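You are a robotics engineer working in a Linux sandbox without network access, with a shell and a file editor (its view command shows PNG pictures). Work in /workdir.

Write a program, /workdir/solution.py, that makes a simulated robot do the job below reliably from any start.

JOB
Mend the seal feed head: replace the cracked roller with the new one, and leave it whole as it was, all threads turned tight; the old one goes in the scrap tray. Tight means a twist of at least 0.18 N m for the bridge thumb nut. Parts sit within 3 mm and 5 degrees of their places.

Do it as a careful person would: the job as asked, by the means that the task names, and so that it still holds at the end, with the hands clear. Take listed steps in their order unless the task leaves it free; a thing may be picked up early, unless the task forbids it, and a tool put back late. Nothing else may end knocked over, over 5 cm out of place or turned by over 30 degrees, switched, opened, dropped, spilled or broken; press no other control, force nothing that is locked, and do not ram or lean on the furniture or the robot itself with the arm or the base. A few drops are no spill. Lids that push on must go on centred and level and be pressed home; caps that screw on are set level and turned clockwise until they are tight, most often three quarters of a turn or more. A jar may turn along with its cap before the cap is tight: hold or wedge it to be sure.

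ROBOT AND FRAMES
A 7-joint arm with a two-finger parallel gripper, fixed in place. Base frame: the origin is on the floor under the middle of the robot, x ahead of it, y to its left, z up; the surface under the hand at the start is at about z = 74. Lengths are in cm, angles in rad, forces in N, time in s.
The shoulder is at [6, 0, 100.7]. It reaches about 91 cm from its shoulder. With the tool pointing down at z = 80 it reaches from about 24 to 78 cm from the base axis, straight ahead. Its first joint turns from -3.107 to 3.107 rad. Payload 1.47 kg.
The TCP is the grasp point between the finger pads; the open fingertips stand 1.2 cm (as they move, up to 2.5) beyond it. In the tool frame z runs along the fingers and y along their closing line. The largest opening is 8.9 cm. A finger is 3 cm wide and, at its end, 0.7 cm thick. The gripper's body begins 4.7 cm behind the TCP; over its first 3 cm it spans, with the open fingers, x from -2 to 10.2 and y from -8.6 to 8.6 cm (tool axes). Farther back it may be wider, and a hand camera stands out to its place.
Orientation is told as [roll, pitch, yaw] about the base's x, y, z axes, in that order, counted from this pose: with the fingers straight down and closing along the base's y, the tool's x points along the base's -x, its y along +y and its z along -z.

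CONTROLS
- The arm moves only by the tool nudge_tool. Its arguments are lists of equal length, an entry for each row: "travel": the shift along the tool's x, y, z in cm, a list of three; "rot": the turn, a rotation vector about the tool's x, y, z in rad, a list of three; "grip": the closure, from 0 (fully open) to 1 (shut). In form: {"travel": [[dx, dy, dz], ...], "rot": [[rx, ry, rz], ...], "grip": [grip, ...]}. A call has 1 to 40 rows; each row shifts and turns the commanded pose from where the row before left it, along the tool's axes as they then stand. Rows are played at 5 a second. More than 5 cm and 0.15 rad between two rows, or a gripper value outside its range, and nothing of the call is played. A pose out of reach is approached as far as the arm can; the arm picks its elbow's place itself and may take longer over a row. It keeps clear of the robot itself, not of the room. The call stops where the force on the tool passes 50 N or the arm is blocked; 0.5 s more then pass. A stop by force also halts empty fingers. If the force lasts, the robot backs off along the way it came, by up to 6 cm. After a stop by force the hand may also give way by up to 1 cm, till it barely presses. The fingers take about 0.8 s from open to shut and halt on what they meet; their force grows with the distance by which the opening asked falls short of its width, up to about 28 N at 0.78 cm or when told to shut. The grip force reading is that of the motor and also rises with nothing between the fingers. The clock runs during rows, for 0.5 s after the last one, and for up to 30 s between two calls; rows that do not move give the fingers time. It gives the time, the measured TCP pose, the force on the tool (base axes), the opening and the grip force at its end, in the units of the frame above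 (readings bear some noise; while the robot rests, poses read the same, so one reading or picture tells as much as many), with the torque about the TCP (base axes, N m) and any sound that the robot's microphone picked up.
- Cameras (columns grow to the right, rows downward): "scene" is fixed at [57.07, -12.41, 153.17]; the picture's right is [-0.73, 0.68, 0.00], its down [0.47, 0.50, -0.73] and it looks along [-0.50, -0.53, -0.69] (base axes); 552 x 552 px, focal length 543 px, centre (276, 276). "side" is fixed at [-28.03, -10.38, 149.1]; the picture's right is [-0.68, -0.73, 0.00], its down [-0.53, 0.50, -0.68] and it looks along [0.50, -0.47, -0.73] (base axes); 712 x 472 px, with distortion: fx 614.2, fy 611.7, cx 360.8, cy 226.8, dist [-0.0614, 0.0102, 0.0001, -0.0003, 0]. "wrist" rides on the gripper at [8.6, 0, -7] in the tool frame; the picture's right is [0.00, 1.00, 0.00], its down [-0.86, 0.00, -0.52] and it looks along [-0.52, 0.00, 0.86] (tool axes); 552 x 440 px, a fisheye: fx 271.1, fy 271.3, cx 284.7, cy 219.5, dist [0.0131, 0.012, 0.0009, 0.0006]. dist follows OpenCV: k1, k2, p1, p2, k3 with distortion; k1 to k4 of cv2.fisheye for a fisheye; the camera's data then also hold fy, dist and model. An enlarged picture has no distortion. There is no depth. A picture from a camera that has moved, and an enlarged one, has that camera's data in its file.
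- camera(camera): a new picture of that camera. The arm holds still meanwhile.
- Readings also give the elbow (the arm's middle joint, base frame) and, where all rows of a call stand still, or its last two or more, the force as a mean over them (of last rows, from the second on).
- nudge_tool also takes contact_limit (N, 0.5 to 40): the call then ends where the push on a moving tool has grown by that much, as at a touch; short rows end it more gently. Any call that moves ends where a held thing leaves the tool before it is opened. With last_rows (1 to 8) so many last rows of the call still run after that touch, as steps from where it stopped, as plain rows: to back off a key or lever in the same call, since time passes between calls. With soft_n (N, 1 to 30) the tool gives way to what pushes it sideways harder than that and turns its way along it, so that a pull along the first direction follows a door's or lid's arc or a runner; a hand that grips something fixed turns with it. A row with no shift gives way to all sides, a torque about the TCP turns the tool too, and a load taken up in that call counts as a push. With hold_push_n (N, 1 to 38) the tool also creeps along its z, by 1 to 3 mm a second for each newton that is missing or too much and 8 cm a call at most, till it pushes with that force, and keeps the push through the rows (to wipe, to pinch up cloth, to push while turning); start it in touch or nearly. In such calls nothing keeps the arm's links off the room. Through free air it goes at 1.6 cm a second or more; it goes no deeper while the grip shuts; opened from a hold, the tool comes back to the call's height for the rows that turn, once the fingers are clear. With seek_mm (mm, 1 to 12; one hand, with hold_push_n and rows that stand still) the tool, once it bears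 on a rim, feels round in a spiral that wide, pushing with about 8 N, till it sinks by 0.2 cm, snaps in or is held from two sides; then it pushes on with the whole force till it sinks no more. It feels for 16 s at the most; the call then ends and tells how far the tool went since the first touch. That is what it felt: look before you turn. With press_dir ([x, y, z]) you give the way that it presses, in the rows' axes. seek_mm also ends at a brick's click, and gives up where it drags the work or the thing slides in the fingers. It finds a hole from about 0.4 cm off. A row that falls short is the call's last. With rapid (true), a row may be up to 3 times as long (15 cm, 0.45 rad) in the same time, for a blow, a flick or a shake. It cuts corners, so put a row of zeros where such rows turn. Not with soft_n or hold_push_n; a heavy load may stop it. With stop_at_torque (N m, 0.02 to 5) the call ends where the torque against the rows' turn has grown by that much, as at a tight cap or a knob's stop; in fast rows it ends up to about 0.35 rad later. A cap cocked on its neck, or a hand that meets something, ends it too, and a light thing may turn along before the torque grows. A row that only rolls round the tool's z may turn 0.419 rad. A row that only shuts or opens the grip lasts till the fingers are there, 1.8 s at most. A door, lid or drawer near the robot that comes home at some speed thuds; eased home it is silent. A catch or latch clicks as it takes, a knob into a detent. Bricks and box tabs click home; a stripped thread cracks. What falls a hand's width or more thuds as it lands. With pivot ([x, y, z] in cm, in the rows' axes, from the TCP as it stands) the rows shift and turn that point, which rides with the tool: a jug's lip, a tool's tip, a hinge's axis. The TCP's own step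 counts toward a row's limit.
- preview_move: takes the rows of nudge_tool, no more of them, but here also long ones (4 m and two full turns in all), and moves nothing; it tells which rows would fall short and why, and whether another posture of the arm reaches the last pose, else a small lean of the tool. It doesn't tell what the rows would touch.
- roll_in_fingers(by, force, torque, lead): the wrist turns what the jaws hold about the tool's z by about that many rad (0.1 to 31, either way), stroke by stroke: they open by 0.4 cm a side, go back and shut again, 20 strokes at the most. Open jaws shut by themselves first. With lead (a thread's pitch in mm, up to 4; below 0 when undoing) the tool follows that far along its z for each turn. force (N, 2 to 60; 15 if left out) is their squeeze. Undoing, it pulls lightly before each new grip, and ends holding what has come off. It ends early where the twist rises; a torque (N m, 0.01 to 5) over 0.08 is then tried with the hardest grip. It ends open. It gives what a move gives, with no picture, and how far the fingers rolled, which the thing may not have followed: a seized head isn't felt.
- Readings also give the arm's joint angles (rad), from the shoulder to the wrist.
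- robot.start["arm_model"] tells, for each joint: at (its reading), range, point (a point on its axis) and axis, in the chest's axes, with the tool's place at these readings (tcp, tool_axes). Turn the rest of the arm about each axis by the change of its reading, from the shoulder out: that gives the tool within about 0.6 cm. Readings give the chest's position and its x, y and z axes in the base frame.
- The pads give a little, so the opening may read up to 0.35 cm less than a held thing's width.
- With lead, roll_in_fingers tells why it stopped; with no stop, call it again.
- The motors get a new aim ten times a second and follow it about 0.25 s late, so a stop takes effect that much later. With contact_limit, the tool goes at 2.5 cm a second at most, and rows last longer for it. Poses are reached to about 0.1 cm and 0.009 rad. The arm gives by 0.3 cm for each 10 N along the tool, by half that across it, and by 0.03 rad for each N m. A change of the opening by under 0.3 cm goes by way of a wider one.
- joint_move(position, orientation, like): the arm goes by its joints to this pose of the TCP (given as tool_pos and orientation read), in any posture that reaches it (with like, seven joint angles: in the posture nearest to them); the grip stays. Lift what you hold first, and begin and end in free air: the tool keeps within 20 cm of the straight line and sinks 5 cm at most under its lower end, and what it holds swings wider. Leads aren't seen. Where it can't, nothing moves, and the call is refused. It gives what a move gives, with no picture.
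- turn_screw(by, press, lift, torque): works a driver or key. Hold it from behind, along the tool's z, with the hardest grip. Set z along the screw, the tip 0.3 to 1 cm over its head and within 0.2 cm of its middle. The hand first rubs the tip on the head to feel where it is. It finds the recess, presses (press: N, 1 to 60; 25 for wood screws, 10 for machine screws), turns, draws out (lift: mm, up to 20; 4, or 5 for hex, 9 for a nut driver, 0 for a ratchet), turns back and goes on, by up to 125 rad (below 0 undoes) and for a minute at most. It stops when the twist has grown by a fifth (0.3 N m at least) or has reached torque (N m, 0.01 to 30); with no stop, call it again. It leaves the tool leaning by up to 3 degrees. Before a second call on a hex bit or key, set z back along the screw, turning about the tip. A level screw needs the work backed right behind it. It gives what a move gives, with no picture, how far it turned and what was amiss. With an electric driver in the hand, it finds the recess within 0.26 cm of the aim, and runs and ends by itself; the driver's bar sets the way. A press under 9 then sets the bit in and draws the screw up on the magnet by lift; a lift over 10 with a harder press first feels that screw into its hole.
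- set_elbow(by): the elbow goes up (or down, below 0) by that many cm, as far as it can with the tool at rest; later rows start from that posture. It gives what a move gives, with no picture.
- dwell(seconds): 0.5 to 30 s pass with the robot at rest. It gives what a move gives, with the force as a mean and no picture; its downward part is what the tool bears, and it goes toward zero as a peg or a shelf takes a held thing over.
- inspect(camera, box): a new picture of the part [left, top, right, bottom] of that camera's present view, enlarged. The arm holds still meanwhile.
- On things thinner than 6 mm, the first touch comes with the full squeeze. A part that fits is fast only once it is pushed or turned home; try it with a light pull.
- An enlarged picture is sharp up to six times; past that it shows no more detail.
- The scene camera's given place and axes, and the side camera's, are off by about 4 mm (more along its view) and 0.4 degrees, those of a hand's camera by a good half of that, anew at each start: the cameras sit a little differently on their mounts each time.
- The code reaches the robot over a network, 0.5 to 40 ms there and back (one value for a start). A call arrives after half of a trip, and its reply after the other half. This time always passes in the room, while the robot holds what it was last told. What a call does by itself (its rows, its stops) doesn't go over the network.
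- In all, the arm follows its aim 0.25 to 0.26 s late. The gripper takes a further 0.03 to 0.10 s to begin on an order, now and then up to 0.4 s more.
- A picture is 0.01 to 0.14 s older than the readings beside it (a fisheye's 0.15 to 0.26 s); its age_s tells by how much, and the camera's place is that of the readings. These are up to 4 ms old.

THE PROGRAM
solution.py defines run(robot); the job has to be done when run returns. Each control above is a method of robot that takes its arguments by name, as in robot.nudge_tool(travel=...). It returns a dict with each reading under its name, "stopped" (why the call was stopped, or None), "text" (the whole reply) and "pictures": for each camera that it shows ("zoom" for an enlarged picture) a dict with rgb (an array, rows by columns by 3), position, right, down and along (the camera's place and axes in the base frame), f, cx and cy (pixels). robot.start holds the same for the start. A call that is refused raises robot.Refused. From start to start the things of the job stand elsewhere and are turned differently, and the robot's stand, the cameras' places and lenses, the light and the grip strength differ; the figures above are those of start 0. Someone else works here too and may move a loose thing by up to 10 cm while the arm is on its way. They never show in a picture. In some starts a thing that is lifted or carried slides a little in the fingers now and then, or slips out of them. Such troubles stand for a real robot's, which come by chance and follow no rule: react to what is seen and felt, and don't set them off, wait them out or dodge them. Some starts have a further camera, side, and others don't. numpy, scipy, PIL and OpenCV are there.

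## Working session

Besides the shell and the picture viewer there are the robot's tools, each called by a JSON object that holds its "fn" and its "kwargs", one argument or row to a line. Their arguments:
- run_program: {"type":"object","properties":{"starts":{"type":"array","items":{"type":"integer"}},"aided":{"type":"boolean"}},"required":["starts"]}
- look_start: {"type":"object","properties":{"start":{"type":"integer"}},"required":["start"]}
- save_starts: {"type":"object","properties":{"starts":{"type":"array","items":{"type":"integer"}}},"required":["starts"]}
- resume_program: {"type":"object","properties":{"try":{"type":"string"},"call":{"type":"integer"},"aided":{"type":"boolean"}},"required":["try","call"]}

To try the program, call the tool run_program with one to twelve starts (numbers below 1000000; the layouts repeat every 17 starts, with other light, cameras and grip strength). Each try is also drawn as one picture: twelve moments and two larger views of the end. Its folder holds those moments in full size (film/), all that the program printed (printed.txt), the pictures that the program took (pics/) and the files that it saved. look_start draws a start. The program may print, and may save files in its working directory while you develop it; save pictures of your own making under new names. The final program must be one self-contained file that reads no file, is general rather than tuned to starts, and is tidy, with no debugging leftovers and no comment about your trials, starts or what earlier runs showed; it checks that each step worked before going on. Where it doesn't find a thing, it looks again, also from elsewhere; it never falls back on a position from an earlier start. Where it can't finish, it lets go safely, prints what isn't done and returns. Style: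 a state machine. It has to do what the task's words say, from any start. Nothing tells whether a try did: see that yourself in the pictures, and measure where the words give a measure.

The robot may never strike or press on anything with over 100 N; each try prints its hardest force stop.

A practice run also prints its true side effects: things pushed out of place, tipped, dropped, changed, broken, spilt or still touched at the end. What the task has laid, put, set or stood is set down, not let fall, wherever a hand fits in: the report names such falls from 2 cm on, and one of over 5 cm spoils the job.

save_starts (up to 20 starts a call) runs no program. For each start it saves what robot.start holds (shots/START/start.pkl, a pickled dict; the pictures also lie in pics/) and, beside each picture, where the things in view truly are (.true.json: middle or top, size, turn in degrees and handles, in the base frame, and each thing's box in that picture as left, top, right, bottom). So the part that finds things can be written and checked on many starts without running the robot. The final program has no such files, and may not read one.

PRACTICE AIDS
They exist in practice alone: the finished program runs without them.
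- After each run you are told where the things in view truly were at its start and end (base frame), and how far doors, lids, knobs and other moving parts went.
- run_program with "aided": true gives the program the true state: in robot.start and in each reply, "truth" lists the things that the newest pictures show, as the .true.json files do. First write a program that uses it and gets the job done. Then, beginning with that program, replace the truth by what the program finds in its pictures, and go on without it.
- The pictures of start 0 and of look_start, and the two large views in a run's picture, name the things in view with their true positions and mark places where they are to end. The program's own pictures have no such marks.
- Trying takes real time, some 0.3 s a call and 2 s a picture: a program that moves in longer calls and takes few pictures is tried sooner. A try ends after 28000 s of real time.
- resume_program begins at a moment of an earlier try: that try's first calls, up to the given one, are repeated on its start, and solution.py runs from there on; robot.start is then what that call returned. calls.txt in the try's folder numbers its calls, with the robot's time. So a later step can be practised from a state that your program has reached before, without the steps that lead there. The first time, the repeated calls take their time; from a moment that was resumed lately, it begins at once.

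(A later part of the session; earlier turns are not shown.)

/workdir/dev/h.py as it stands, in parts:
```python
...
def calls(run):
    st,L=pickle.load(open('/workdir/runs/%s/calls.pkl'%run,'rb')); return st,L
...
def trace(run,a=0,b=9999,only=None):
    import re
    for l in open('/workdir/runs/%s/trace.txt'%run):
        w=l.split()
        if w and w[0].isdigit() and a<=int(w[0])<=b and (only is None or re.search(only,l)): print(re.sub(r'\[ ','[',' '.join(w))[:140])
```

```bash
cd /workdir/dev; cat >> h.py <<'E'
import re
NAMES={'first':'nut','second':'nut','bridge':'axle bridge','flange':'guide flange','cracked':'cracked roller','new':'new roller'}
def truth_at(L,i,name,near=None):
    for j in range(min(i,len(L)-1),-1,-1):
        c=[t for t in L[j][2].get('truth',[]) if name in t['name'] and 'centre' in t]
        if c: return c[0] if near is None else min(c,key=lambda t:np.linalg.norm(np.array(t['centre'])-near))
def locs(run,most=99):
    st,L=calls(run); part=None; out=[]
    for l in open('/workdir/runs/%s/trace.txt'%run):
        w=l.replace('[',' ').replace(']',' ').split()
        if len(w)<2 or not w[0].isdigit(): continue
        i=int(w[0])
        if w[1]=='SEARCH': part=w[2]
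        if w[1]=='DROP': out.append(' '.join(w[:3])+' %s'%np.round([float(x) for x in w[-3:]],1))
        if w[1]=='locate':
            v=np.array([float(x) for x in w[2:]]); t=truth_at(L,i-1,NAMES[part],v[:3])
            out.append('   %d %s tilt %.0f/%s err %.2f z %.1f cov %.2f sc %.2f'%(i,part,math.degrees(math.acos(np.clip(v[5],-1,1))),t['tilt'],np.linalg.norm(v[:3]-t['centre']),t['centre'][2]-74,v[6],v[7]))
    print(run); print('\n'.join(out[:most]))
E
python3 - <<'E'
from h import *
for s in (1,2,3,4,5,6,7,9): locs('015_start%d'%s,{3:7,7:8}.get(s,99))
E
```

```text
015_start1
167 DROP second [-7.7  1.3 12.4]
   184 second tilt 90/0 err 53.58 z 0.8 cov 0.00 sc 0.00
   193 second tilt 90/0 err 51.38 z 0.8 cov 0.00 sc 0.00
   207 second tilt 89/90 err 0.07 z 1.2 cov 0.70 sc 0.57
   247 second tilt 0/0 err 0.07 z 0.8 cov 0.72 sc 0.56
285 DROP bridge [ 9.  12.4 12.2]
   302 bridge tilt 0/0 err 0.06 z 0.5 cov 0.55 sc 0.55
439 DROP flange [ 7.1 -0.1 11.9]
   451 flange tilt 16/180 err 0.22 z 0.6 cov 0.86 sc 0.28
   465 flange tilt 180/180 err 0.04 z 0.6 cov 0.95 sc 0.68
   504 flange tilt 0/0 err 0.06 z 0.6 cov 0.87 sc 0.56
015_start2
181 DROP second [ 8.5  8.2 12.4]
   198 second tilt 0/0 err 0.05 z 0.8 cov 0.74 sc 0.57
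283 DROP cracked [-17.5   9.6  13. ]
   300 cracked tilt 0/180 err 0.09 z 1.2 cov 0.93 sc 0.49
344 DROP new [ 1.   2.3 12.9]
   356 new tilt 88/180 err 18.68 z 1.2 cov -0.72 sc 0.38
   370 new tilt 0/180 err 0.07 z 1.2 cov 0.61 sc 0.56
439 DROP flange [-14.8  -3.4  12.3]
   456 flange tilt 0/0 err 0.10 z 0.6 cov 0.86 sc 0.60
505 DROP bridge [-0.2 19.8 12.3]
   522 bridge tilt 0/0 err 0.09 z 0.5 cov 0.72 sc 0.58
015_start3
194 DROP second [-7.7  2.  12.3]
   211 second tilt 113/0 err 40.24 z 0.8 cov 0.00 sc 0.00
   220 second tilt 135/0 err 42.71 z 0.8 cov 0.00 sc 0.00
   234 second tilt 31/0 err 37.86 z 0.8 cov 0.84 sc 0.13
   243 second tilt 110/0 err 41.45 z 0.8 cov 0.78 sc 0.38
   257 second tilt 84/0 err 53.17 z 0.8 cov 0.90 sc 0.18
   267 second tilt 139/0 err 49.42 z 0.8 cov 0.98 sc 0.27
015_start4
225 DROP bridge [ 3.1  3.9 12.4]
   242 bridge tilt 0/0 err 0.12 z 0.5 cov 0.64 sc 0.58
304 DROP cracked [-9.9  0.1 13.1]
   321 cracked tilt 90/90 err 0.12 z 2.9 cov 0.70 sc 0.51
015_start5
108 DROP first [ 2.9  7.5 12.4]
   125 first tilt 180/180 err 0.13 z 0.8 cov 0.74 sc 0.54
   144 first tilt 180/180 err 0.13 z 0.8 cov 0.75 sc 0.54
   180 first tilt 0/0 err 0.06 z 0.8 cov 0.74 sc 0.57
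309 DROP bridge [ 0.6  4.4 12.1]
   326 bridge tilt 0/180 err 0.07 z 0.5 cov 0.73 sc 0.57
371 DROP flange [12.9  6.2 12.2]
   388 flange tilt 0/0 err 0.14 z 0.6 cov 0.89 sc 0.62
460 DROP new [-1.   0.5 13. ]
   472 new tilt 89/0 err 14.57 z 1.2 cov -0.65 sc 0.65
   486 new tilt 46/0 err 0.08 z 1.2 cov 0.66 sc 0.25
   525 new tilt 90/0 err 14.29 z 1.2 cov -0.71 sc 0.68
   539 new tilt 0/0 err 0.11 z 1.2 cov 0.57 sc 0.55
   648 first tilt 90/90 err 0.05 z 1.2 cov 0.60 sc 0.58
015_start6
176 DROP second [ 2.8  8.  12.4]
   193 second tilt 139/137 err 0.05 z 1.4 cov 0.81 sc 0.52
   232 second tilt 53/52 err 0.05 z 1.1 cov 0.85 sc 0.57
274 DROP bridge [-4.1 10.6 12.4]
   291 bridge tilt 0/180 err 0.03 z 0.5 cov 0.68 sc 0.59
354 DROP cracked [-9.1  3.3 12.9]
   371 cracked tilt 0/0 err 0.09 z 1.2 cov 0.86 sc 0.58
015_start7
96 DROP first [ 4.   5.8 12.4]
   113 first tilt 53/52 err 0.12 z 1.1 cov 0.85 sc 0.57
207 DROP second [-4.4  2.7 12.6]
   224 second tilt 0/0 err 0.11 z 0.8 cov 0.73 sc 0.59
   249 second tilt 0/0 err 0.10 z 0.8 cov 0.69 sc 0.59
   273 second tilt 0/0 err 0.09 z 0.8 cov 0.64 sc 0.61
   300 second tilt 0/0 err 0.12 z 0.8 cov 0.70 sc 0.60
   324 second tilt 0/0 err 0.09 z 0.8 cov 0.65 sc 0.60
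015_start9
101 DROP first [ 1.2 10.  12.4]
   118 first tilt 0/0 err 0.08 z 0.8 cov 0.74 sc 0.54
238 DROP bridge [ 3.4 17.5 12.1]
   255 bridge tilt 0/0 err 0.06 z 0.5 cov 0.71 sc 0.54
298 DROP flange [ 9.7  4.2 12.1]
   315 flange tilt 162/163 err 0.07 z 0.9 cov 0.92 sc 0.72
   354 flange tilt 180/180 err 0.05 z 0.6 cov 0.89 sc 0.71
   398 flange tilt 0/0 err 0.06 z 0.6 cov 0.87 sc 0.55
   515 flange tilt 0/0 err 0.08 z 0.6 cov 0.60 sc 0.59
   544 flange tilt 0/0 err 0.08 z 0.6 cov 0.49 sc 0.60
   572 flange tilt 0/0 err 0.08 z 0.6 cov 0.46 sc 0.59
   600 flange tilt 0/0 err 0.01 z 0.6 cov 0.51 sc 0.57
   631 flange tilt 0/0 err 0.04 z 0.6 cov 0.80 sc 0.58
```

```bash
cd /workdir; ls; ls dev; wc -l dev/*.py; cat dev/build.sh; cat dev/head.py dev/shapes.py
```

```text
__pycache__
base.py
dev
lsheet.py
pics
runs
sheet.py
shots
solution.py
start0
aided1.py
aided2.py
arm.py
bench.py
build.sh
drop.py
ed.py
find.py
h.py
head.py
job.py
motion.py
shapes.py
t_plan.py
t_prev.py
t_torque.py
trims.pkl
view.py
wrap.py
   184 dev/aided1.py
   207 dev/aided2.py
   160 dev/arm.py
   259 dev/bench.py
    22 dev/drop.py
     6 dev/ed.py
    60 dev/find.py
    83 dev/h.py
    65 dev/head.py
   557 dev/job.py
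   131 dev/motion.py
   178 dev/shapes.py
    52 dev/t_plan.py
    17 dev/t_prev.py
    12 dev/t_torque.py
   312 dev/view.py
    62 dev/wrap.py
  2367 total
#!/bin/bash
cd /workdir/dev; cat head.py shapes.py view.py arm.py bench.py find.py job.py "$@" > ../solution.py; python3 -m py_compile ../solution.py; wc ../solution.py
"""Mends the seal feed head: swaps its cracked press roller for the new one.

The head is found in the room cameras and measured with the hand camera. Nuts, bridge and flange come off and
are laid aside, the cracked roller goes in the scrap tray, and the new roller, flange, bridge and nuts go on.
Lengths are in cm, angles in rad, forces in N.
"""
import math
from dataclasses import dataclass
from enum import Enum, auto
from functools import cached_property, lru_cache
from itertools import chain

import cv2
import numpy as np
from scipy.optimize import least_squares
from scipy.spatial.transform import Rotation

UP = np.array([0.0, 0.0, 1.0])
TOOL_DOWN = np.diag([-1.0, 1.0, -1.0])
FULL_OPENING = 8.9


def wrap(angle):
    return (angle + math.pi) % (2 * math.pi) - math.pi


def heading(angle):
    return np.array([math.cos(angle), math.sin(angle), 0.0])


def at(point, z):
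    return np.array([point[0], point[1], z], float)


def gap(a, b):
    return math.hypot(a[0] - b[0], a[1] - b[1])


def gap_to_path(points, start, end):
    """Level distance of points from the straight path between two places."""
    offsets, span = (points - start)[..., :2], (end - start)[:2]
    share = np.clip(offsets @ span / (span @ span + 1e-9), 0, 1)
    return np.linalg.norm(offsets - share[..., None] * span, axis=-1)


def tool_axes(angles):
    return Rotation.from_euler("xyz", angles).as_matrix() @ TOOL_DOWN


def tool_angles(axes):
    return Rotation.from_matrix(axes @ TOOL_DOWN).as_euler("xyz")


def upright(yaw):
    return tool_axes([0.0, 0.0, yaw])


def tip_reach(opening):
    """How far the fingertips stand beyond the TCP."""
    return float(np.interp(opening, [0, 1.8, 2.7, 3.6, 4.4, 5.3, 6.2, 7.6, 8.9],
                           [2.45, 2.54, 2.52, 2.47, 2.40, 2.25, 2.07, 1.70, 1.25]))


def closure(opening):
    return float(np.clip(1 - opening / FULL_OPENING, 0, 1))


# ---------------------------------------------------------------- poses and shapes

def grid(*axes):
    return np.stack(np.meshgrid(*axes, indexing="ij"), -1).reshape(-1, len(axes))


def unit(vectors):
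    return vectors / (np.linalg.norm(vectors, axis=-1, keepdims=True) + 1e-9)


def turn(vector):
    return Rotation.from_rotvec(vector).as_matrix()


def angle_between(a, b):
    return math.acos(float(np.clip(a @ b, -1, 1)))


class Pose:
    """Place and axes of a rigid thing."""

    def __init__(self, place, axes=np.eye(3)):
        self.place, self.axes = np.array(place, float), np.array(axes, float)

    def __matmul__(self, other):
        return Pose(self.apply(other.place), self.axes @ other.axes)

    def inverse(self):
        return Pose(-self.axes.T @ self.place, self.axes.T)

    def apply(self, points):
        return self.place + np.asarray(points, float) @ self.axes.T

    def local(self, points):
        return (np.asarray(points, float) - self.place) @ self.axes

    def raised(self, by):
        return Pose(self.place + by * UP, self.axes)

    def moved(self, twist):
        return Pose(self.place + twist[:3], turn(twist[3:]) @ self.axes)

    def variants(self, twists, points):
        """Where the points lie after each of many small moves (shift, turn) of this pose."""
        axes = turn(twists[:, 3:]) @ self.axes
        return (self.place + twists[:, :3])[:, None] + points @ axes.transpose(0, 2, 1)

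    @property
    def yaw(self):
        return math.atan2(self.axes[1, 0], self.axes[0, 0])


def level(place, yaw=0.0):
    return Pose(place, turn(yaw * UP))


def circle(radius, z, x=0.0, count=36):
    """Points of a level circle, with their tangents."""
    angles = np.arange(count) * 2 * math.pi / count
    spokes = np.stack([np.cos(angles), np.sin(angles), np.zeros(count)], 1)
    return np.stack([radius * spokes + [x, 0, z], np.cross(UP, spokes)])


def segment(start, end, spacing):
    """Points of a straight edge, with their tangents."""
    span = np.array(end, float) - start
    count = max(2, round(np.linalg.norm(span) / spacing))
    return np.stack([start + np.outer((np.arange(count) + 0.5) / count, span), np.tile(unit(span), (count, 1))])


class Drum:
    def __init__(self, radius, low, high, x=0.0):
        self.radius, self.half = radius, (high - low) / 2
        self.middle = np.array([x, 0, (low + high) / 2])
        self.rims = np.concatenate([circle(radius, low, x), circle(radius, high, x)], 1)
        self.skin = self.rims[0, ::2]

    def excess(self, points):
        offset = points - self.middle
        return np.stack([np.hypot(offset[..., 0], offset[..., 1]) - self.radius,
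                         np.abs(offset[..., 2]) - self.half], -1)

    def edges(self, eye):
        side = self.radius * unit(np.cross(UP, eye - self.middle))
        ends = [self.middle + sign * side for sign in (-1, 1)]
        return [self.rims] + [segment(end - self.half * UP, end + self.half * UP, 0.2) for end in ends]


class Block:
    def __init__(self, low, high):
        self.middle, self.half = np.add(low, high) / 2, np.abs(np.subtract(high, low)) / 2
        corners = self.middle + self.half * grid([-1, 1], [-1, 1], [-1, 1])
        self.sides = [(corners[i], corners[i + bit]) for bit in (1, 2, 4) for i in range(8) if not i & bit]
        self.skin = np.vstack([corners] + [segment(a, b, 2.0)[0] for a, b in self.sides])

    def excess(self, points):
        return np.abs(points - self.middle) - self.half

    def edges(self, eye):
        return [segment(a, b, min(0.45, np.linalg.norm(b - a) / 6)) for a, b in self.sides]


class Shape:
    """A union of drums and blocks, with circles marked on its faces."""

    def __init__(self, pieces, marks=()):
        self.pieces, self.marks = pieces, list(marks)
        self.skin = np.vstack([piece.skin for piece in pieces])
        self.radius = np.linalg.norm(self.skin, axis=1).max()

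    def distance(self, points):
        """Signed distance of points, given in the shape's own frame."""
        nearest = np.inf
        for piece in self.pieces:
            excess = piece.excess(points)
            nearest = np.minimum(nearest, np.linalg.norm(np.maximum(excess, 0), axis=-1)
                                 + np.minimum(excess.max(-1), 0))
        return nearest

    def edges(self, pose, view):
        """The edge points and tangents that a view shows, unhidden by the shape itself and by the view's screens."""
        eye = pose.local(view.origin)
        edges = np.concatenate(self.marks + [edge for piece in self.pieces for edge in piece.edges(eye)], 1)
        sight = edges[0][:, None] + unit(eye - edges[0])[:, None] * np.arange(0.08, 7, 0.12)[:, None]
        clear = self.distance(sight).min(1) > -0.012
        for shape, place in view.screens:
            clear &= shape.distance(place.local(pose.apply(sight))).min(1) > 0
        return edges[:, clear & view.shows(pose.apply(edges[0]))]


def separation(shape, pose, other, place):
    """The gap between two placed shapes; below zero where they overlap."""
    return min(shape.distance(pose.local(place.apply(other.skin))).min(),
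               other.distance(place.local(pose.apply(shape.skin))).min())


def both_faces(radius, z, x=0.0):
    return [circle(radius, z, x), circle(radius, -z, x)]


@lru_cache
def hand_shape(opening):
    """Fingers, their links, the gripper's body and the camera, in the tool frame."""
    tip, half = tip_reach(opening), opening / 2
    pieces = [Block((-2.4, -5.2, -9), (2.4, 5.2, -4.7)), Block((-4.2, -5.5, -22), (4.2, 5.5, -9)),
              Block((-6.2, -2, -14), (8.5, 2, -9)), Block((7.3, -1.8, -10.5), (11.7, 1.8, -5.8))]
    for side in (-1, 1):
        pieces += [Block((-1.5, side * half, tip - 1.6), (1.5, side * (half + 0.75), tip)),
                   Block((-1.5, side * half, tip - 4.4), (1.5, side * (half + 1.6), tip - 1.6)),
                   Block((-1.8, side * (half + 0.6), -8), (1.8, side * (half + 4.1), tip - 4.4))]
    return Shape(pieces)


# Things in their own frames. Parts count z from their middle, the rest from the table.
AXLE_X, STUD_X = 2.5, 7.8
PLATE_TOP, BRIDGE_TOP, AXLE_TOP, STUD_TOP = 3.2, 8.3, 8.2, 9.5
ROLLER = Shape([Drum(2.49, -1.03, 1.03), Drum(2.34, -1.2, 1.2)], both_faces(0.46, 1.19) + both_faces(1.14, 1.2))
FLANGE = Shape([Drum(2.79, -0.6, -0.32), Drum(1.06, -0.34, 0.6)], both_faces(0.46, 0.6))
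NUT = Shape([Drum(1.28, -0.2, 0.79), Drum(0.75, -0.8, -0.18)], both_faces(0.38, 0.8))
BRIDGE = Shape([Block((-9, -1.2, -0.5), (9, 1.2, 0.5))],
               [mark for side in (-1, 1)
                for mark in both_faces(0.48, 0.5, side * AXLE_X) + both_faces(0.4, 0.5, side * STUD_X)])
HOLE = Shape([Drum(0.48, -0.01, 0)])
FITTINGS = Shape([Drum(1.8, 3.2, 7.1, -AXLE_X)]
                 + [piece for side in (-1, 1)
                    for piece in (Drum(0.85, 3.2, 7.3, side * STUD_X), Drum(0.3, 7.3, STUD_TOP, side * STUD_X),
                                  Drum(0.33, 3.2, AXLE_TOP, side * AXLE_X))])
BASE = Shape([Block((-7, -5, 0), (7, 5, 0.9))])
PLATE = Shape([Block((-9.4, -3.55, 2.4), (9.4, 3.55, PLATE_TOP))])
HEAD = Shape(BASE.pieces + PLATE.pieces + FITTINGS.pieces)
TRAY_FLOOR = 0.4
TRAY = Shape([Block((-6.8, -5.3, 0), (6.8, 5.3, TRAY_FLOOR))]
             + [wall for side in (-1, 1) for wall in (Block((side * 6.6, -5.5, 0), (side * 7, 5.5, 3)),
                                                      Block((-7, side * 5.1, 0), (7, side * 5.5, 3)))])
LEAFLET_LEAN = math.radians(62)
LEAFLET = Shape([Block((-22, 0, -7), (22, 30, 0))])
```

```bash
cd /workdir; cat dev/view.py
```

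```text
# ---------------------------------------------------------------- pictures

TABLE, WHITE, BLACK, NAVY, BLUE, ORANGE, BROWN, RED = range(1, 9)
SLIDES = np.eye(6)[:2]
SHIFTS = np.eye(6)[:3]


class View:
    """A picture with its camera; `trim` (shift, turn) corrects the camera's seat on its mount."""

    def __init__(self, picture, trim=np.zeros(6), table_hue=None):
        self.picture, self.table_hue = picture, table_hue
        frame = np.column_stack([picture[name] for name in ("right", "down", "along")])
        self.origin = np.array(picture["position"], float) + frame @ trim[:3]
        self.frame = frame @ turn(trim[3:])
        self.focal = np.array([picture["f"], picture.get("fy") or picture["f"]], float)
        self.centre = np.array([picture["cx"], picture["cy"]], float) - 0.5
        self.size = np.array(picture["rgb"].shape[1::-1])
        self.fisheye = picture.get("model") == "fisheye"
        k = np.zeros(5) if picture.get("dist") is None else picture["dist"]
        self.lens = [k[3], k[2], k[1], k[0], 1] if self.fisheye else [k[4], k[1], k[0], 1]
        self.hidden = np.zeros(picture["rgb"].shape[:2], bool)
        self.screens = []
        self.blurred = {}

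    def pixels(self, points):
        local = (np.asarray(points, float) - self.origin) @ self.frame
        flat, depth = local[..., :2], local[..., 2:]
        radius = np.linalg.norm(flat, axis=-1, keepdims=True) + 1e-9
        spread = np.arctan2(radius, depth) if self.fisheye else radius / np.maximum(depth, 1e-3)
        bent = spread * np.polyval(self.lens, np.minimum(spread ** 2, 2.0))
        return np.clip(self.centre + self.focal * flat / radius * bent, -3000, 3000)

    def shows(self, points):
        pixels = self.pixels(points)
        return ((pixels > 2) & (pixels < self.size - 3)).all(-1)

    def scale(self, point):
        """Pixels per cm near a point."""
        return self.focal[0] / np.linalg.norm(point - self.origin)

    def sample(self, image, points, outside=0.0):
        pixels = self.pixels(points).astype(np.float32)
        count = pixels.size // 2
        sheet = np.resize(pixels, (count // 1000 + 1, 1000, 2))
        values = cv2.remap(np.asarray(image, np.float32), sheet, None, cv2.INTER_LINEAR, borderValue=(outside,) * 3)
        return values.reshape(sheet.size // 2, -1)[:count].reshape(pixels.shape[:-1] + image.shape[2:])

    def contrast(self, points, tangents, width):
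        """Strength, from 0 to 1, of the picture's edges along model edges."""
        blur = round(max(0.7 * width * self.scale(points.reshape(-1, 3).mean(0)), 0.7) * 4) / 4
        if blur not in self.blurred:
            self.blurred[blur] = cv2.GaussianBlur(np.log(self.picture["rgb"].astype(np.float32) + 25), (0, 0), blur)
        across = width * unit(np.cross(tangents, points - self.origin))
        sides = [self.sample(self.blurred[blur], points + sign * across, np.nan) for sign in (-1, 1)]
        step = np.nan_to_num(np.linalg.norm(sides[0] - sides[1], axis=-1))
        return step / (step + 0.25)

    def silhouette(self, shape, pose, shrink=1):
        mask = np.zeros(tuple(self.size[::-1] // shrink), np.uint8)
        eye = pose.local(self.origin)
        for piece in shape.pieces:
            skin = pose.apply(piece.skin)
            skin = skin[(skin - self.origin) @ self.frame[:, 2] > 1]
            if len(skin) and piece.excess(eye).max() > 0:
                pixels = (self.pixels(skin) + 0.5) / shrink - 0.5
                cv2.fillConvexPoly(mask, cv2.convexHull(np.round(pixels * 8).astype(np.int32)), 1, shift=3)
        return mask

    @cached_property
    def hues(self):
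        """Per pixel: log of red over green, log of blue over green, log of green."""
        image = np.log(cv2.GaussianBlur(self.picture["rgb"].astype(np.float32), (0, 0), 0.8) + 8)
        return np.stack([image[..., 0] - image[..., 1], image[..., 2] - image[..., 1], image[..., 1]], -1)

    def common_hue(self, guess=None):
        """The hue that most bright pixels share, near the guess if there is one."""
        hues = self.hues[self.size[1] // 4::3, ::3].reshape(-1, 3)
        hues = hues[hues[:, 2] > math.log(60), :2]
        if guess is None:
            tinted = hues[np.abs(hues).max(1) > 0.13]
            guess = np.median(tinted if len(tinted) > len(hues) / 5 else hues, 0)
        for window in (0.09, 0.06, 0.05):
            near = hues[np.abs(hues - guess).max(1) < window]
            guess = np.median(near, 0) if len(near) > len(hues) / 20 else guess
        return guess

    @cached_property
    def labels(self):
        cast = np.clip(self.table_hue - [0.05, -0.215], -0.07, 0.07)
        red, blue, light = np.moveaxis(self.hues - [*cast, 0], -1, 0)
        offset = self.hues[..., :2] - self.table_hue
        table = (np.abs(offset[..., 0]) < 0.075) & (np.abs(offset[..., 1]) < 0.07)
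        light = light - (np.median(light[table]) if table.mean() > 0.03 else math.log(160))
        grey = (np.abs(red) < 0.14) & (blue > -0.2) & (blue < 0.16)
        return np.select(
            [table & (light > -0.8),
             (red < -0.5) & (blue > 0.4),
             (red > 0.36) & (blue < -0.52),
             (red > 0.68) & (blue > -0.4),
             (red > np.where(light < -0.4, 0.2, 0.3)) & (blue < -0.2),
             (red < -0.14) & (blue > 0.08),
             grey & (light > -0.5),
             grey],
            [TABLE, BLUE, ORANGE, RED, BROWN, NAVY, WHITE, BLACK], 0)

    def mask(self, colour):
        """Pixels of a colour; for rollers with the brass bush that they enclose."""
        mask = (self.labels == colour).astype(np.uint8)
        if colour in (ORANGE, BROWN):
            mask = cv2.morphologyEx(mask, cv2.MORPH_OPEN, np.ones((3, 3), np.uint8))
            outlines = cv2.findContours(mask, cv2.RETR_EXTERNAL, cv2.CHAIN_APPROX_SIMPLE)[0]
            cv2.drawContours(mask, outlines, -1, 1, cv2.FILLED)
        return mask * ~self.hidden

    def evidence(self, colour):
        """Per pixel, how much it speaks for (1) or against (-1) a thing of this colour lying there."""
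        against = np.where(np.isin(self.labels, (TABLE, NAVY, RED)), -1.0, -0.3)
        return (np.where(self.mask(colour), 1.0, against) * ~self.hidden).astype(np.float32)

    def hide(self, mask, colours=None):
        """Leaves a part of the picture, or some colours in it, out of account."""
        mask = cv2.dilate(mask, np.ones((5, 5), np.uint8)).astype(bool)
        self.hidden = self.hidden | (mask if colours is None else mask & np.isin(self.labels, colours))


def climb(score, twist, moves, step):
    """Follows the score uphill, in steps along the allowed moves and their pairs."""
    steps = grid(*[[0, -1, 1]] * len(moves))
    around = step * steps[np.abs(steps).sum(1) <= 2] @ moves
    for _ in range(15):
        scores = score(twist + around)
        if scores.argmax() == 0:
            break
        twist = twist + around[scores.argmax()]
    return twist, scores.max()


def fit_edges(views, shape, pose, moves, reach):
    """The pose near the given one whose edges match the pictures best, and how well (0 to 1)."""
    edges = [shape.edges(pose, view) for view in views]
    total = sum(edge.shape[1] for edge in edges)
    if total < 20:
        return pose, 0.0

    def scorer(width):
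        def score(twists):
            match = np.zeros(len(twists))
            for view, (points, tangents) in zip(views, edges):
                if len(points):
                    match += view.contrast(pose.variants(twists, points), tangents @ pose.axes.T, width).sum(1)
            return match / total
        return score

    count = min(math.ceil(reach / 0.12), int(2500 ** (1 / len(moves)) / 2))
    twists = grid(*[np.linspace(-reach, reach, 2 * count + 1)] * len(moves)) @ moves
    results = []
    for twist in twists[np.argsort(-scorer(max(0.09, 0.6 * reach / count))(twists))[:4]]:
        for width, step in ((0.08, 0.06), (0.045, 0.03), (0.03, 0.012)):
            twist, score = climb(scorer(width), twist, moves, step)
        results.append((score, twist))
    score, twist = max(results, key=lambda result: result[0])
    return pose.moved(twist), score


def fit_region(views, shape, colour, poses, moves, keep=4):
    """Of these poses, the few that cover the colour best once nudged; each with its cover (-1 to 1)."""
    shrink = [max(1, int(view.scale(poses[0].place) / 12)) for view in views]
    evidence = [cv2.resize(view.evidence(colour), tuple(view.size // by), interpolation=cv2.INTER_AREA)
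                for view, by in zip(views, shrink)]

    def tally(pose):
        masks = [view.silhouette(shape, pose, by).view(bool) for view, by in zip(views, shrink)]
        inside = np.concatenate([image[mask] for image, mask in zip(evidence, masks)])
        return inside.sum(), np.count_nonzero(inside)

    results = []
    for pose in sorted(poses, key=lambda pose: -tally(pose)[0])[:keep]:
        twist = np.zeros(6)
        for step in (0.6, 0.25, 0.1):
            twist, _ = climb(lambda twists: np.array([tally(pose.moved(t))[0] for t in twists]), twist, moves, step)
        covered, area = tally(pose.moved(twist))
        results.append((covered, pose.moved(twist), covered / max(area, 1)))
    return [result[1:] for result in sorted(results, key=lambda result: -result[0])]


def slides_and_yaw(length):
    return np.vstack([SLIDES, np.eye(6)[5] / length])


def plan_points(centre, reach, z, cell):
    ticks = np.arange(-reach, reach, cell)
    return (at(centre, z) + grid(ticks, ticks, [0.0])).reshape(len(ticks), len(ticks), 3)


def patches(view, mask, centre, reach, z, least):
    """Patches of a mask, as they lie on the level z: (pose along the patch, length, area), largest first."""
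    points = plan_points(centre, reach, z, 0.3)
    seen = (view.sample(mask, points) > 0.5).astype(np.uint8)
    count, numbers, stats, _ = cv2.connectedComponentsWithStats(
        cv2.morphologyEx(seen, cv2.MORPH_CLOSE, np.ones((3, 3), np.uint8)))
    found = []
    for number in range(1, count):
        area = stats[number, cv2.CC_STAT_AREA] * 0.09
        if area >= least:
            cells = points[numbers == number]
            spread, axes = np.linalg.eigh(np.cov(cells[:, :2].T))
            found.append((level(cells.mean(0), math.atan2(axes[1, 1], axes[0, 1])), math.sqrt(12 * spread[1]), area))
    return sorted(found, key=lambda patch: -patch[2])


def round_spots(view, mask, centre, reach, z, radius):
    """Places on the level z where the mask fills a disc but not the ring around it: (strength, place)."""
    points = plan_points(centre, reach, z, 0.3)
    span = np.hypot(*np.mgrid[-16:17, -16:17]) * 0.3
    disc, ring = span < 0.9 * radius, (span > radius + 0.8) & (span < radius + 2)
    strength = cv2.filter2D(view.sample(mask, points), -1, disc / disc.sum() - 1.5 * ring / ring.sum())
    peaks = (strength > 0.3) & (strength == cv2.dilate(strength, np.ones((13, 13), np.uint8)))
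    return list(zip(strength[peaks], points[peaks]))


def find_heads(view, centre, table):
    """Where a blue bar of the bridge's length lies over the table and not on paper: (strength, pose)."""
    found = []
    for pose, length, area in patches(view, view.mask(BLUE), centre, 90, table + BRIDGE_TOP - 0.3, 12):
        around = level(at(pose.place, table), pose.yaw).apply(circle(1, 0)[0] * [14, 10, 1])
        bare = view.sample(view.mask(TABLE), around).mean()
        found.append((bare - max(abs(length - 15.5) - 2.5, 0) / 5 - max(area - 70, 0) / 50, pose))
    return [(strength, pose) for strength, pose in found if strength > 0.25]


def find_holes(view, bridge):
    """The bridge's two axle holes (pale tips ringed with blue), in order along it; None if they don't show."""
    cells = grid(np.arange(-7, 7, 0.05), np.arange(-3, 3, 0.05), [0.0])
    points = bridge.apply(cells).reshape(280, 120, 3)
    hues = view.sample(view.hues, points)
    span = np.hypot(*np.mgrid[-16:17, -16:17]) * 0.05
    tip, ring = span < 0.22, (span > 0.55) & (span < 0.8)
    strength = cv2.filter2D(np.clip(hues[..., 1] - hues[..., 0], 0, 0.8), -1, ring / ring.sum() - tip / tip.sum())
    peaks = (strength > 0.45) & (strength == cv2.dilate(strength, np.ones((21, 21), np.uint8)))
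    tips = list(zip(strength[peaks], points[peaks]))
    pairs = [(a[0] + b[0], a[1], b[1]) for i, a in enumerate(tips) for b in tips[i + 1:]
             if abs(gap(a[1], b[1]) - 2 * AXLE_X) < 0.6]
    if not pairs:
        return None
    best = max(pairs, key=lambda pair: pair[0])
    return np.array([fit_edges([view], HOLE, Pose(tip), SLIDES, 0.12)[0].place for tip in best[1:]])


def find_leaflet(views, head):
    """The leaflet's pose (middle of its foot, y up the sheet) from its foot, its corners and its print."""
    lean = turn([LEAFLET_LEAN, 0, 0])
    along = np.linspace(-19.5, 19.5, 10)
    front, margin = grid(along, [-1.8], [0.0]), grid(along, [1.2], [0.0]) @ lean.T
    beside = grid([-25, -22.5, 22.5, 25], [1.2], [0.0]) @ lean.T
    sheet = grid(along[1:-1:2], [6.0, 13.0, 20.0], [0.0]) @ lean.T
    yaw, side, back = grid(np.arange(0, 2 * math.pi, 0.07), np.arange(-27, 28, 3.0), np.arange(6, 36, 1.2)).T
    twists = np.zeros((len(yaw), 6))
    twists[:, 0], twists[:, 1] = side * np.cos(yaw) - back * np.sin(yaw), side * np.sin(yaw) + back * np.cos(yaw)
    twists[:, 5] = yaw
    origin, maps = Pose(head.place), []
    for view in views:
        blur = 2.5 * view.scale(head.place)
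        bare, white = (cv2.blur(view.mask(colour).astype(np.float32), (3, 3)) for colour in (TABLE, WHITE))
        ink = (np.abs(cv2.Laplacian(view.hues[..., 2], cv2.CV_32F)) > 0.06).astype(np.float32)
        printed = np.minimum(cv2.GaussianBlur(ink, (0, 0), blur), cv2.GaussianBlur(white, (0, 0), blur))
        maps.append((bare, white, np.minimum(4 * printed, 1) - bare))

    def score(twists):
        total = 0
        for view, (bare, white, printed) in zip(views, maps):
            def seen(image, points, outside):
                return view.sample(image, origin.variants(twists, points), outside).mean(1)
            total += (seen(bare, front, 0.8) + 1.5 * seen(white - bare, margin, 0.7)
                      + 0.7 * seen(bare, beside, 0.8) + seen(printed, sheet, 0.3))
        return total / len(views)

    twist = twists[score(twists).argmax()]
    for step in (1.5, 0.5):
        twist, strength = climb(score, twist, slides_and_yaw(20), step)
    return origin.moved(twist) @ Pose([0, 0, 0], lean) if strength > 3.0 else None


def calibrate(sightings, head):
    """The hand camera's trim and the head's pose that best explain pictures of the holes, and the misfit left."""
    holes = np.array([[-AXLE_X, 0, BRIDGE_TOP], [AXLE_X, 0, BRIDGE_TOP]])
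    leeway = np.array([0.25] * 3 + [0.004] * 3)

    def placed(values):
        return head.moved(values[6:] @ slides_and_yaw(1))

    def misfits(values):
        points = placed(values).apply(holes)
        views = [View(picture, values[:6]) for picture, _ in sightings]
        return np.ravel([(view.pixels(points) - pixels) / view.scale(points[0])
                         for view, (_, pixels) in zip(views, sightings)])

    values = least_squares(lambda values: np.r_[misfits(values) / 0.025, values[:6] / leeway], np.zeros(9)).x
    return values[:6], placed(values), np.abs(misfits(values)).max()


def find_tray(views, centre, table):
    """The red tray's pose; None if it doesn't show."""
    poses = [level(at(patch.place, table), yaw) for view in views
             for patch, _, _ in patches(view, view.mask(RED), centre, 60, table + 1.5, 40)[:2]
             for yaw in np.arange(0, math.pi, 0.26)]
    if not poses:
        return None
    pose, cover = fit_region(views, TRAY, RED, poses, slides_and_yaw(7), keep=2)[0]
    return pose if cover > 0.5 else None
```

```bash
cd /workdir; cat dev/arm.py dev/find.py
```

```text
# ---------------------------------------------------------------- the arm and its cameras

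class Arm:
    """Moves the tool by rows, and keeps track of the commanded pose that rows start from."""

    WRIST_BACK, WRIST_ASIDE = 24.7, 7.6
    RESERVE = 0.9

    def __init__(self, robot):
        self.robot = robot
        self.read(robot.start, 1.0)
        self.grip = closure(self.opening)
        joints = np.array(robot.start["arm_model"]["point"])
        self.shoulder = np.array(robot.start["chest position"]) + joints[1]
        self.upper, self.fore = np.linalg.norm(joints[3] - joints[1]), np.linalg.norm(joints[5] - joints[3])

    def read(self, reply, trust):
        """Takes in a reply; `trust` is how far the measured pose corrects the commanded one."""
        self.reply, self.opening, self.joints = reply, reply["opening"], reply["joint angles"]
        self.pose = Pose(reply["tool_pos"], tool_axes(reply["orientation"]))
        self.at_rest = False
        if trust >= 1 or reply["stopped"] or np.linalg.norm(self.pose.place - self.aim.place) > 0.5:
            self.aim = self.pose
        else:
            lag = Rotation.from_matrix(self.aim.axes.T @ self.pose.axes).as_rotvec()
            share = 1.0 if np.linalg.norm(lag) > 0.04 else trust / 2
            self.aim = Pose(self.aim.place + trust * (self.pose.place - self.aim.place),
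                            self.aim.axes @ turn(share * lag))
        return reply

    def bearing(self, point):
        return math.atan2(point[1] - self.shoulder[1], point[0] - self.shoulder[0])

    def wrist_angle(self, pose):
        """The last joint's angle at this pose, roughly."""
        return wrap(self.bearing(pose.place) - pose.yaw)

    def with_wrist(self, place, angle):
        """The upright pose at a place that has the last joint at this angle."""
        return Pose(place, upright(self.bearing(place) + math.pi - angle))

    def wrist(self, pose):
        along = pose.axes[:, 2]
        back = pose.place - self.WRIST_BACK * along
        inward = self.shoulder - back
        return back + self.WRIST_ASIDE * unit(inward - (inward @ along) * along)

    def slack(self, pose):
        """How much reach is left at this pose, short of the full stretch at which the elbow sags."""
        return self.upper + self.fore - self.RESERVE - np.linalg.norm(self.wrist(pose) - self.shoulder)

    def within_reach(self, pose):
        for _ in range(60):
            if self.slack(pose) < 0:
                pose = Pose(pose.place - 0.5 * heading(self.bearing(pose.place)), pose.axes)
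        return pose

    def forearm(self, pose):
        """Points along the wrist and forearm at this pose, elbow up."""
        wrist = self.wrist(pose)
        span = np.linalg.norm(wrist - self.shoulder)
        out = (wrist - self.shoulder) / span
        along = (self.upper ** 2 - self.fore ** 2 + span ** 2) / (2 * span)
        rise = math.sqrt(max(self.upper ** 2 - along ** 2, 0))
        elbow = self.shoulder + along * out + rise * unit(UP - out[2] * out)
        return np.vstack([pose.apply([0, 0, -self.WRIST_BACK]), np.linspace(wrist, elbow, 6)])

    def rows(self, steps, trust=0.5, **options):
        """Plays rows, each a shift and a turn along the tool's axes."""
        steps = np.array(steps, float)
        for step in steps:
            self.aim = self.aim @ Pose(step[:3], turn(step[3:]))
        return self.read(self.robot.nudge_tool(travel=steps[:, :3].tolist(), rot=steps[:, 3:].tolist(),
                                               grip=[self.grip] * len(steps), **options), trust)

    def steps_to(self, goal, step, twist=0.145):
        """Rows along the straight line to a pose, turning the way that the last joint allows."""
        shift, first = goal.place - self.aim.place, tool_angles(self.aim.axes)
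        change = tool_angles(goal.axes) - first
        change[2] = wrap(change[2])
        wrist = self.joints[6] + wrap(self.bearing(goal.place) - self.bearing(self.aim.place)) - change[2]
        if abs(wrist) > 3.6 and abs(change[2]) > 0.3:
            change[2] += math.copysign(2 * math.pi, wrist)
        count = max(1, math.ceil(np.linalg.norm(shift) / step), math.ceil(np.abs(change).sum() / twist))
        axes = [tool_axes(first + change * i / count) for i in range(count + 1)]
        return [np.r_[before.T @ shift / count, Rotation.from_matrix(before.T @ after).as_rotvec()]
                for before, after in zip(axes, axes[1:])]

    def line(self, goal, step=4.5, **options):
        steps = self.steps_to(goal, step) + [np.zeros(6)] * ("contact_limit" not in options)
        for i in range(0, len(steps), 40):
            if self.rows(steps[i:i + 40], 0.5 if i + 40 >= len(steps) else 0.0, **options)["stopped"]:
                break
        return self.reply

    def roll(self, angle, about=(0, 0, 0), trust=0.0, **options):
        """Turns about the tool's z through a point of the tool frame; above zero is clockwise seen from above."""
        count = max(1, math.ceil(abs(angle) / 0.4))
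        twist = UP * angle / count
        row = np.r_[about - turn(twist) @ about, twist]
        return self.rows([row] * count + [np.zeros(6)] * (count > 1), trust, **options)

    def swing(self, pose):
        """Goes by the joints, elbow up."""
        like = [self.bearing(pose.place), 0.3, 0.0, 1.4, 0.0, 1.4, self.wrist_angle(pose)]
        return self.read(self.robot.joint_move(position=pose.place.tolist(),
                                               orientation=tool_angles(pose.axes).tolist(), like=like), 1.0)

    def set_grip(self, grip):
        self.grip = grip
        return self.rows([np.zeros(6)], 0.0)

    def rest(self):
        if not self.at_rest:
            self.read(self.robot.dwell(seconds=0.5), 0.0)
            self.at_rest = True


class Eyes:
    """Takes pictures and keeps what is known of the cameras."""

    def __init__(self, robot, arm):
        self.robot, self.arm = robot, arm
        self.trim = np.zeros(6)
        self.hand_camera = robot.start["pictures"]["wrist"]
        self.first_pose = arm.pose
        self.cameras = sorted(robot.start["pictures"])
        self.table_hues = {}
        self.first_views = [self.view(camera, robot.start["pictures"][camera]) for camera in self.cameras]

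    def view(self, camera, picture, wide=True):
        view = View(picture, self.trim * (camera == "wrist"))
        if wide:
            self.table_hues[camera] = view.common_hue(self.table_hues.get(camera, self.table_hues.get("scene")))
        view.table_hue = self.table_hues[camera]
        view.screens = [(hand_shape(self.arm.opening), self.arm.pose)]
        view.hide(view.silhouette(*view.screens[0]), (TABLE, WHITE, BLACK, 0))
        return view

    def wide(self, camera="wrist"):
        self.arm.rest()
        return self.view(camera, self.robot.camera(camera=camera)["pictures"][camera])

    def all_round(self):
        """A view from each camera, the hand's last."""
        return [self.wide(camera) for camera in self.cameras]

    def close_up(self, points, margin):
        """An enlarged picture from the hand camera that holds these points, with a margin in cm."""
        self.arm.rest()
        camera = View(self.hand_camera, self.trim)
        points = (self.first_pose @ self.arm.pose.inverse()).apply(points)
        pixels = camera.pixels(points)
        low, high = pixels.min(0), pixels.max(0)
        half = int(np.clip((high - low).max() / 2 + margin * camera.scale(points.mean(0)), 60, 190))
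        x, y = (int(value) for value in np.clip((low + high) / 2, half, camera.size - half))
        reply = self.robot.inspect(camera="wrist", box=[x - half, y - half, x + half, y + half])
        return self.view("wrist", reply["pictures"]["zoom"], wide=False)


# ---------------------------------------------------------------- finding parts

def sightings(views, part, bench):
    """Places where wide views show something of the part's colour and size, likeliest first."""
    found = []
    for view in views:
        mask = view.mask(part.colour)
        for floor, reach in ((0, 60), (PLATE_TOP, 12), (BRIDGE_TOP, 12)):
            z = bench.table + floor + part.kind.half_height
            if part.kind is BRIDGES:
                spots = [(min(area / 40, 1), pose.place) for pose, _, area in patches(view, mask, bench.head.place, reach, z, 8)]
            else:
                spots = round_spots(view, mask, bench.head.place, reach, z, min(part.shape.radius, 2.4))
            for strength, place in spots:
                if floor == 0 or PLATE.distance(bench.head.local(at(place, bench.table + PLATE_TOP))) < 1:
                    found.append((strength - gap(place, (part.pose or bench.head).place) / 60, place))
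    return [place for _, place in sorted(found, key=lambda spot: -spot[0])]


def attitudes(kind):
    """Ways in which a part may lie, coarsely."""
    if kind is BRIDGES:
        angles = grid([0, -0.5, 0.5, math.pi / 2], [0, -0.2, 0.2, -0.45, 0.45], np.arange(0, math.pi, 0.1))
        return Rotation.from_euler("xyz", angles).as_matrix()
    tilts = np.arange(0, 5 if kind.two_faced else 9) * math.pi / 8
    return [turn(tilt * heading(yaw)) for tilt in tilts
            for yaw in np.linspace(0, 2 * math.pi, max(1, round(16 * math.sin(tilt))), endpoint=False)]


def free_moves(part, pose):
    """Shifts, and the turns that change the part's looks."""
    axes = pose.axes.T / [[1.2], [9], [9]] if part.kind is BRIDGES else pose.axes.T[:2] / part.shape.radius
    return np.vstack([SHIFTS, np.hstack([np.zeros_like(axes), axes])])


def locate(views, part, near, table):
    """A part's pose, however it lies, from views of it from several sides; with its cover and edge score."""
    ticks = np.arange(-5, 5.1, 0.4)
    points = at(near, table) + grid(ticks, ticks, np.arange(0.5, 11, 0.4))
    share = 1.0
    for view in views:
        mask = cv2.resize(view.mask(part.colour).astype(np.float32), None, fx=0.25, fy=0.25, interpolation=cv2.INTER_AREA)
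        mask = cv2.GaussianBlur(mask, (0, 0), 0.125 * part.shape.radius * view.scale(near))
        share *= view.sample(cv2.resize(mask, tuple(view.size)), points) + 0.02
    poses = [Pose(points[share.argmax()], axes) for axes in attitudes(part.kind)]
    results = []
    for pose, cover in fit_region(views, part.shape, part.colour, poses, SHIFTS, keep=8):
        for reach in (0.3, 0.1):
            pose, score = fit_edges(views, part.shape, pose, free_moves(part, pose), reach)
        results.append((pose, cover, score))
    pose, cover, score = max(results, key=lambda result: result[2] + 0.2 * result[1])
    if part.kind.two_faced and pose.axes[2, 2] < 0:
        pose = pose @ FLIP
    if part.pose is not None and pose.axes[:, 0] @ part.pose.axes[:, 0] < 0:
        pose = pose @ level(0 * UP, math.pi)
    if pose.axes[2, 2] > 0.985:
        pose, _ = fit_edges(views, part.shape, level(pose.place, pose.yaw), SHIFTS, 0.1)
    return pose, cover, score
```

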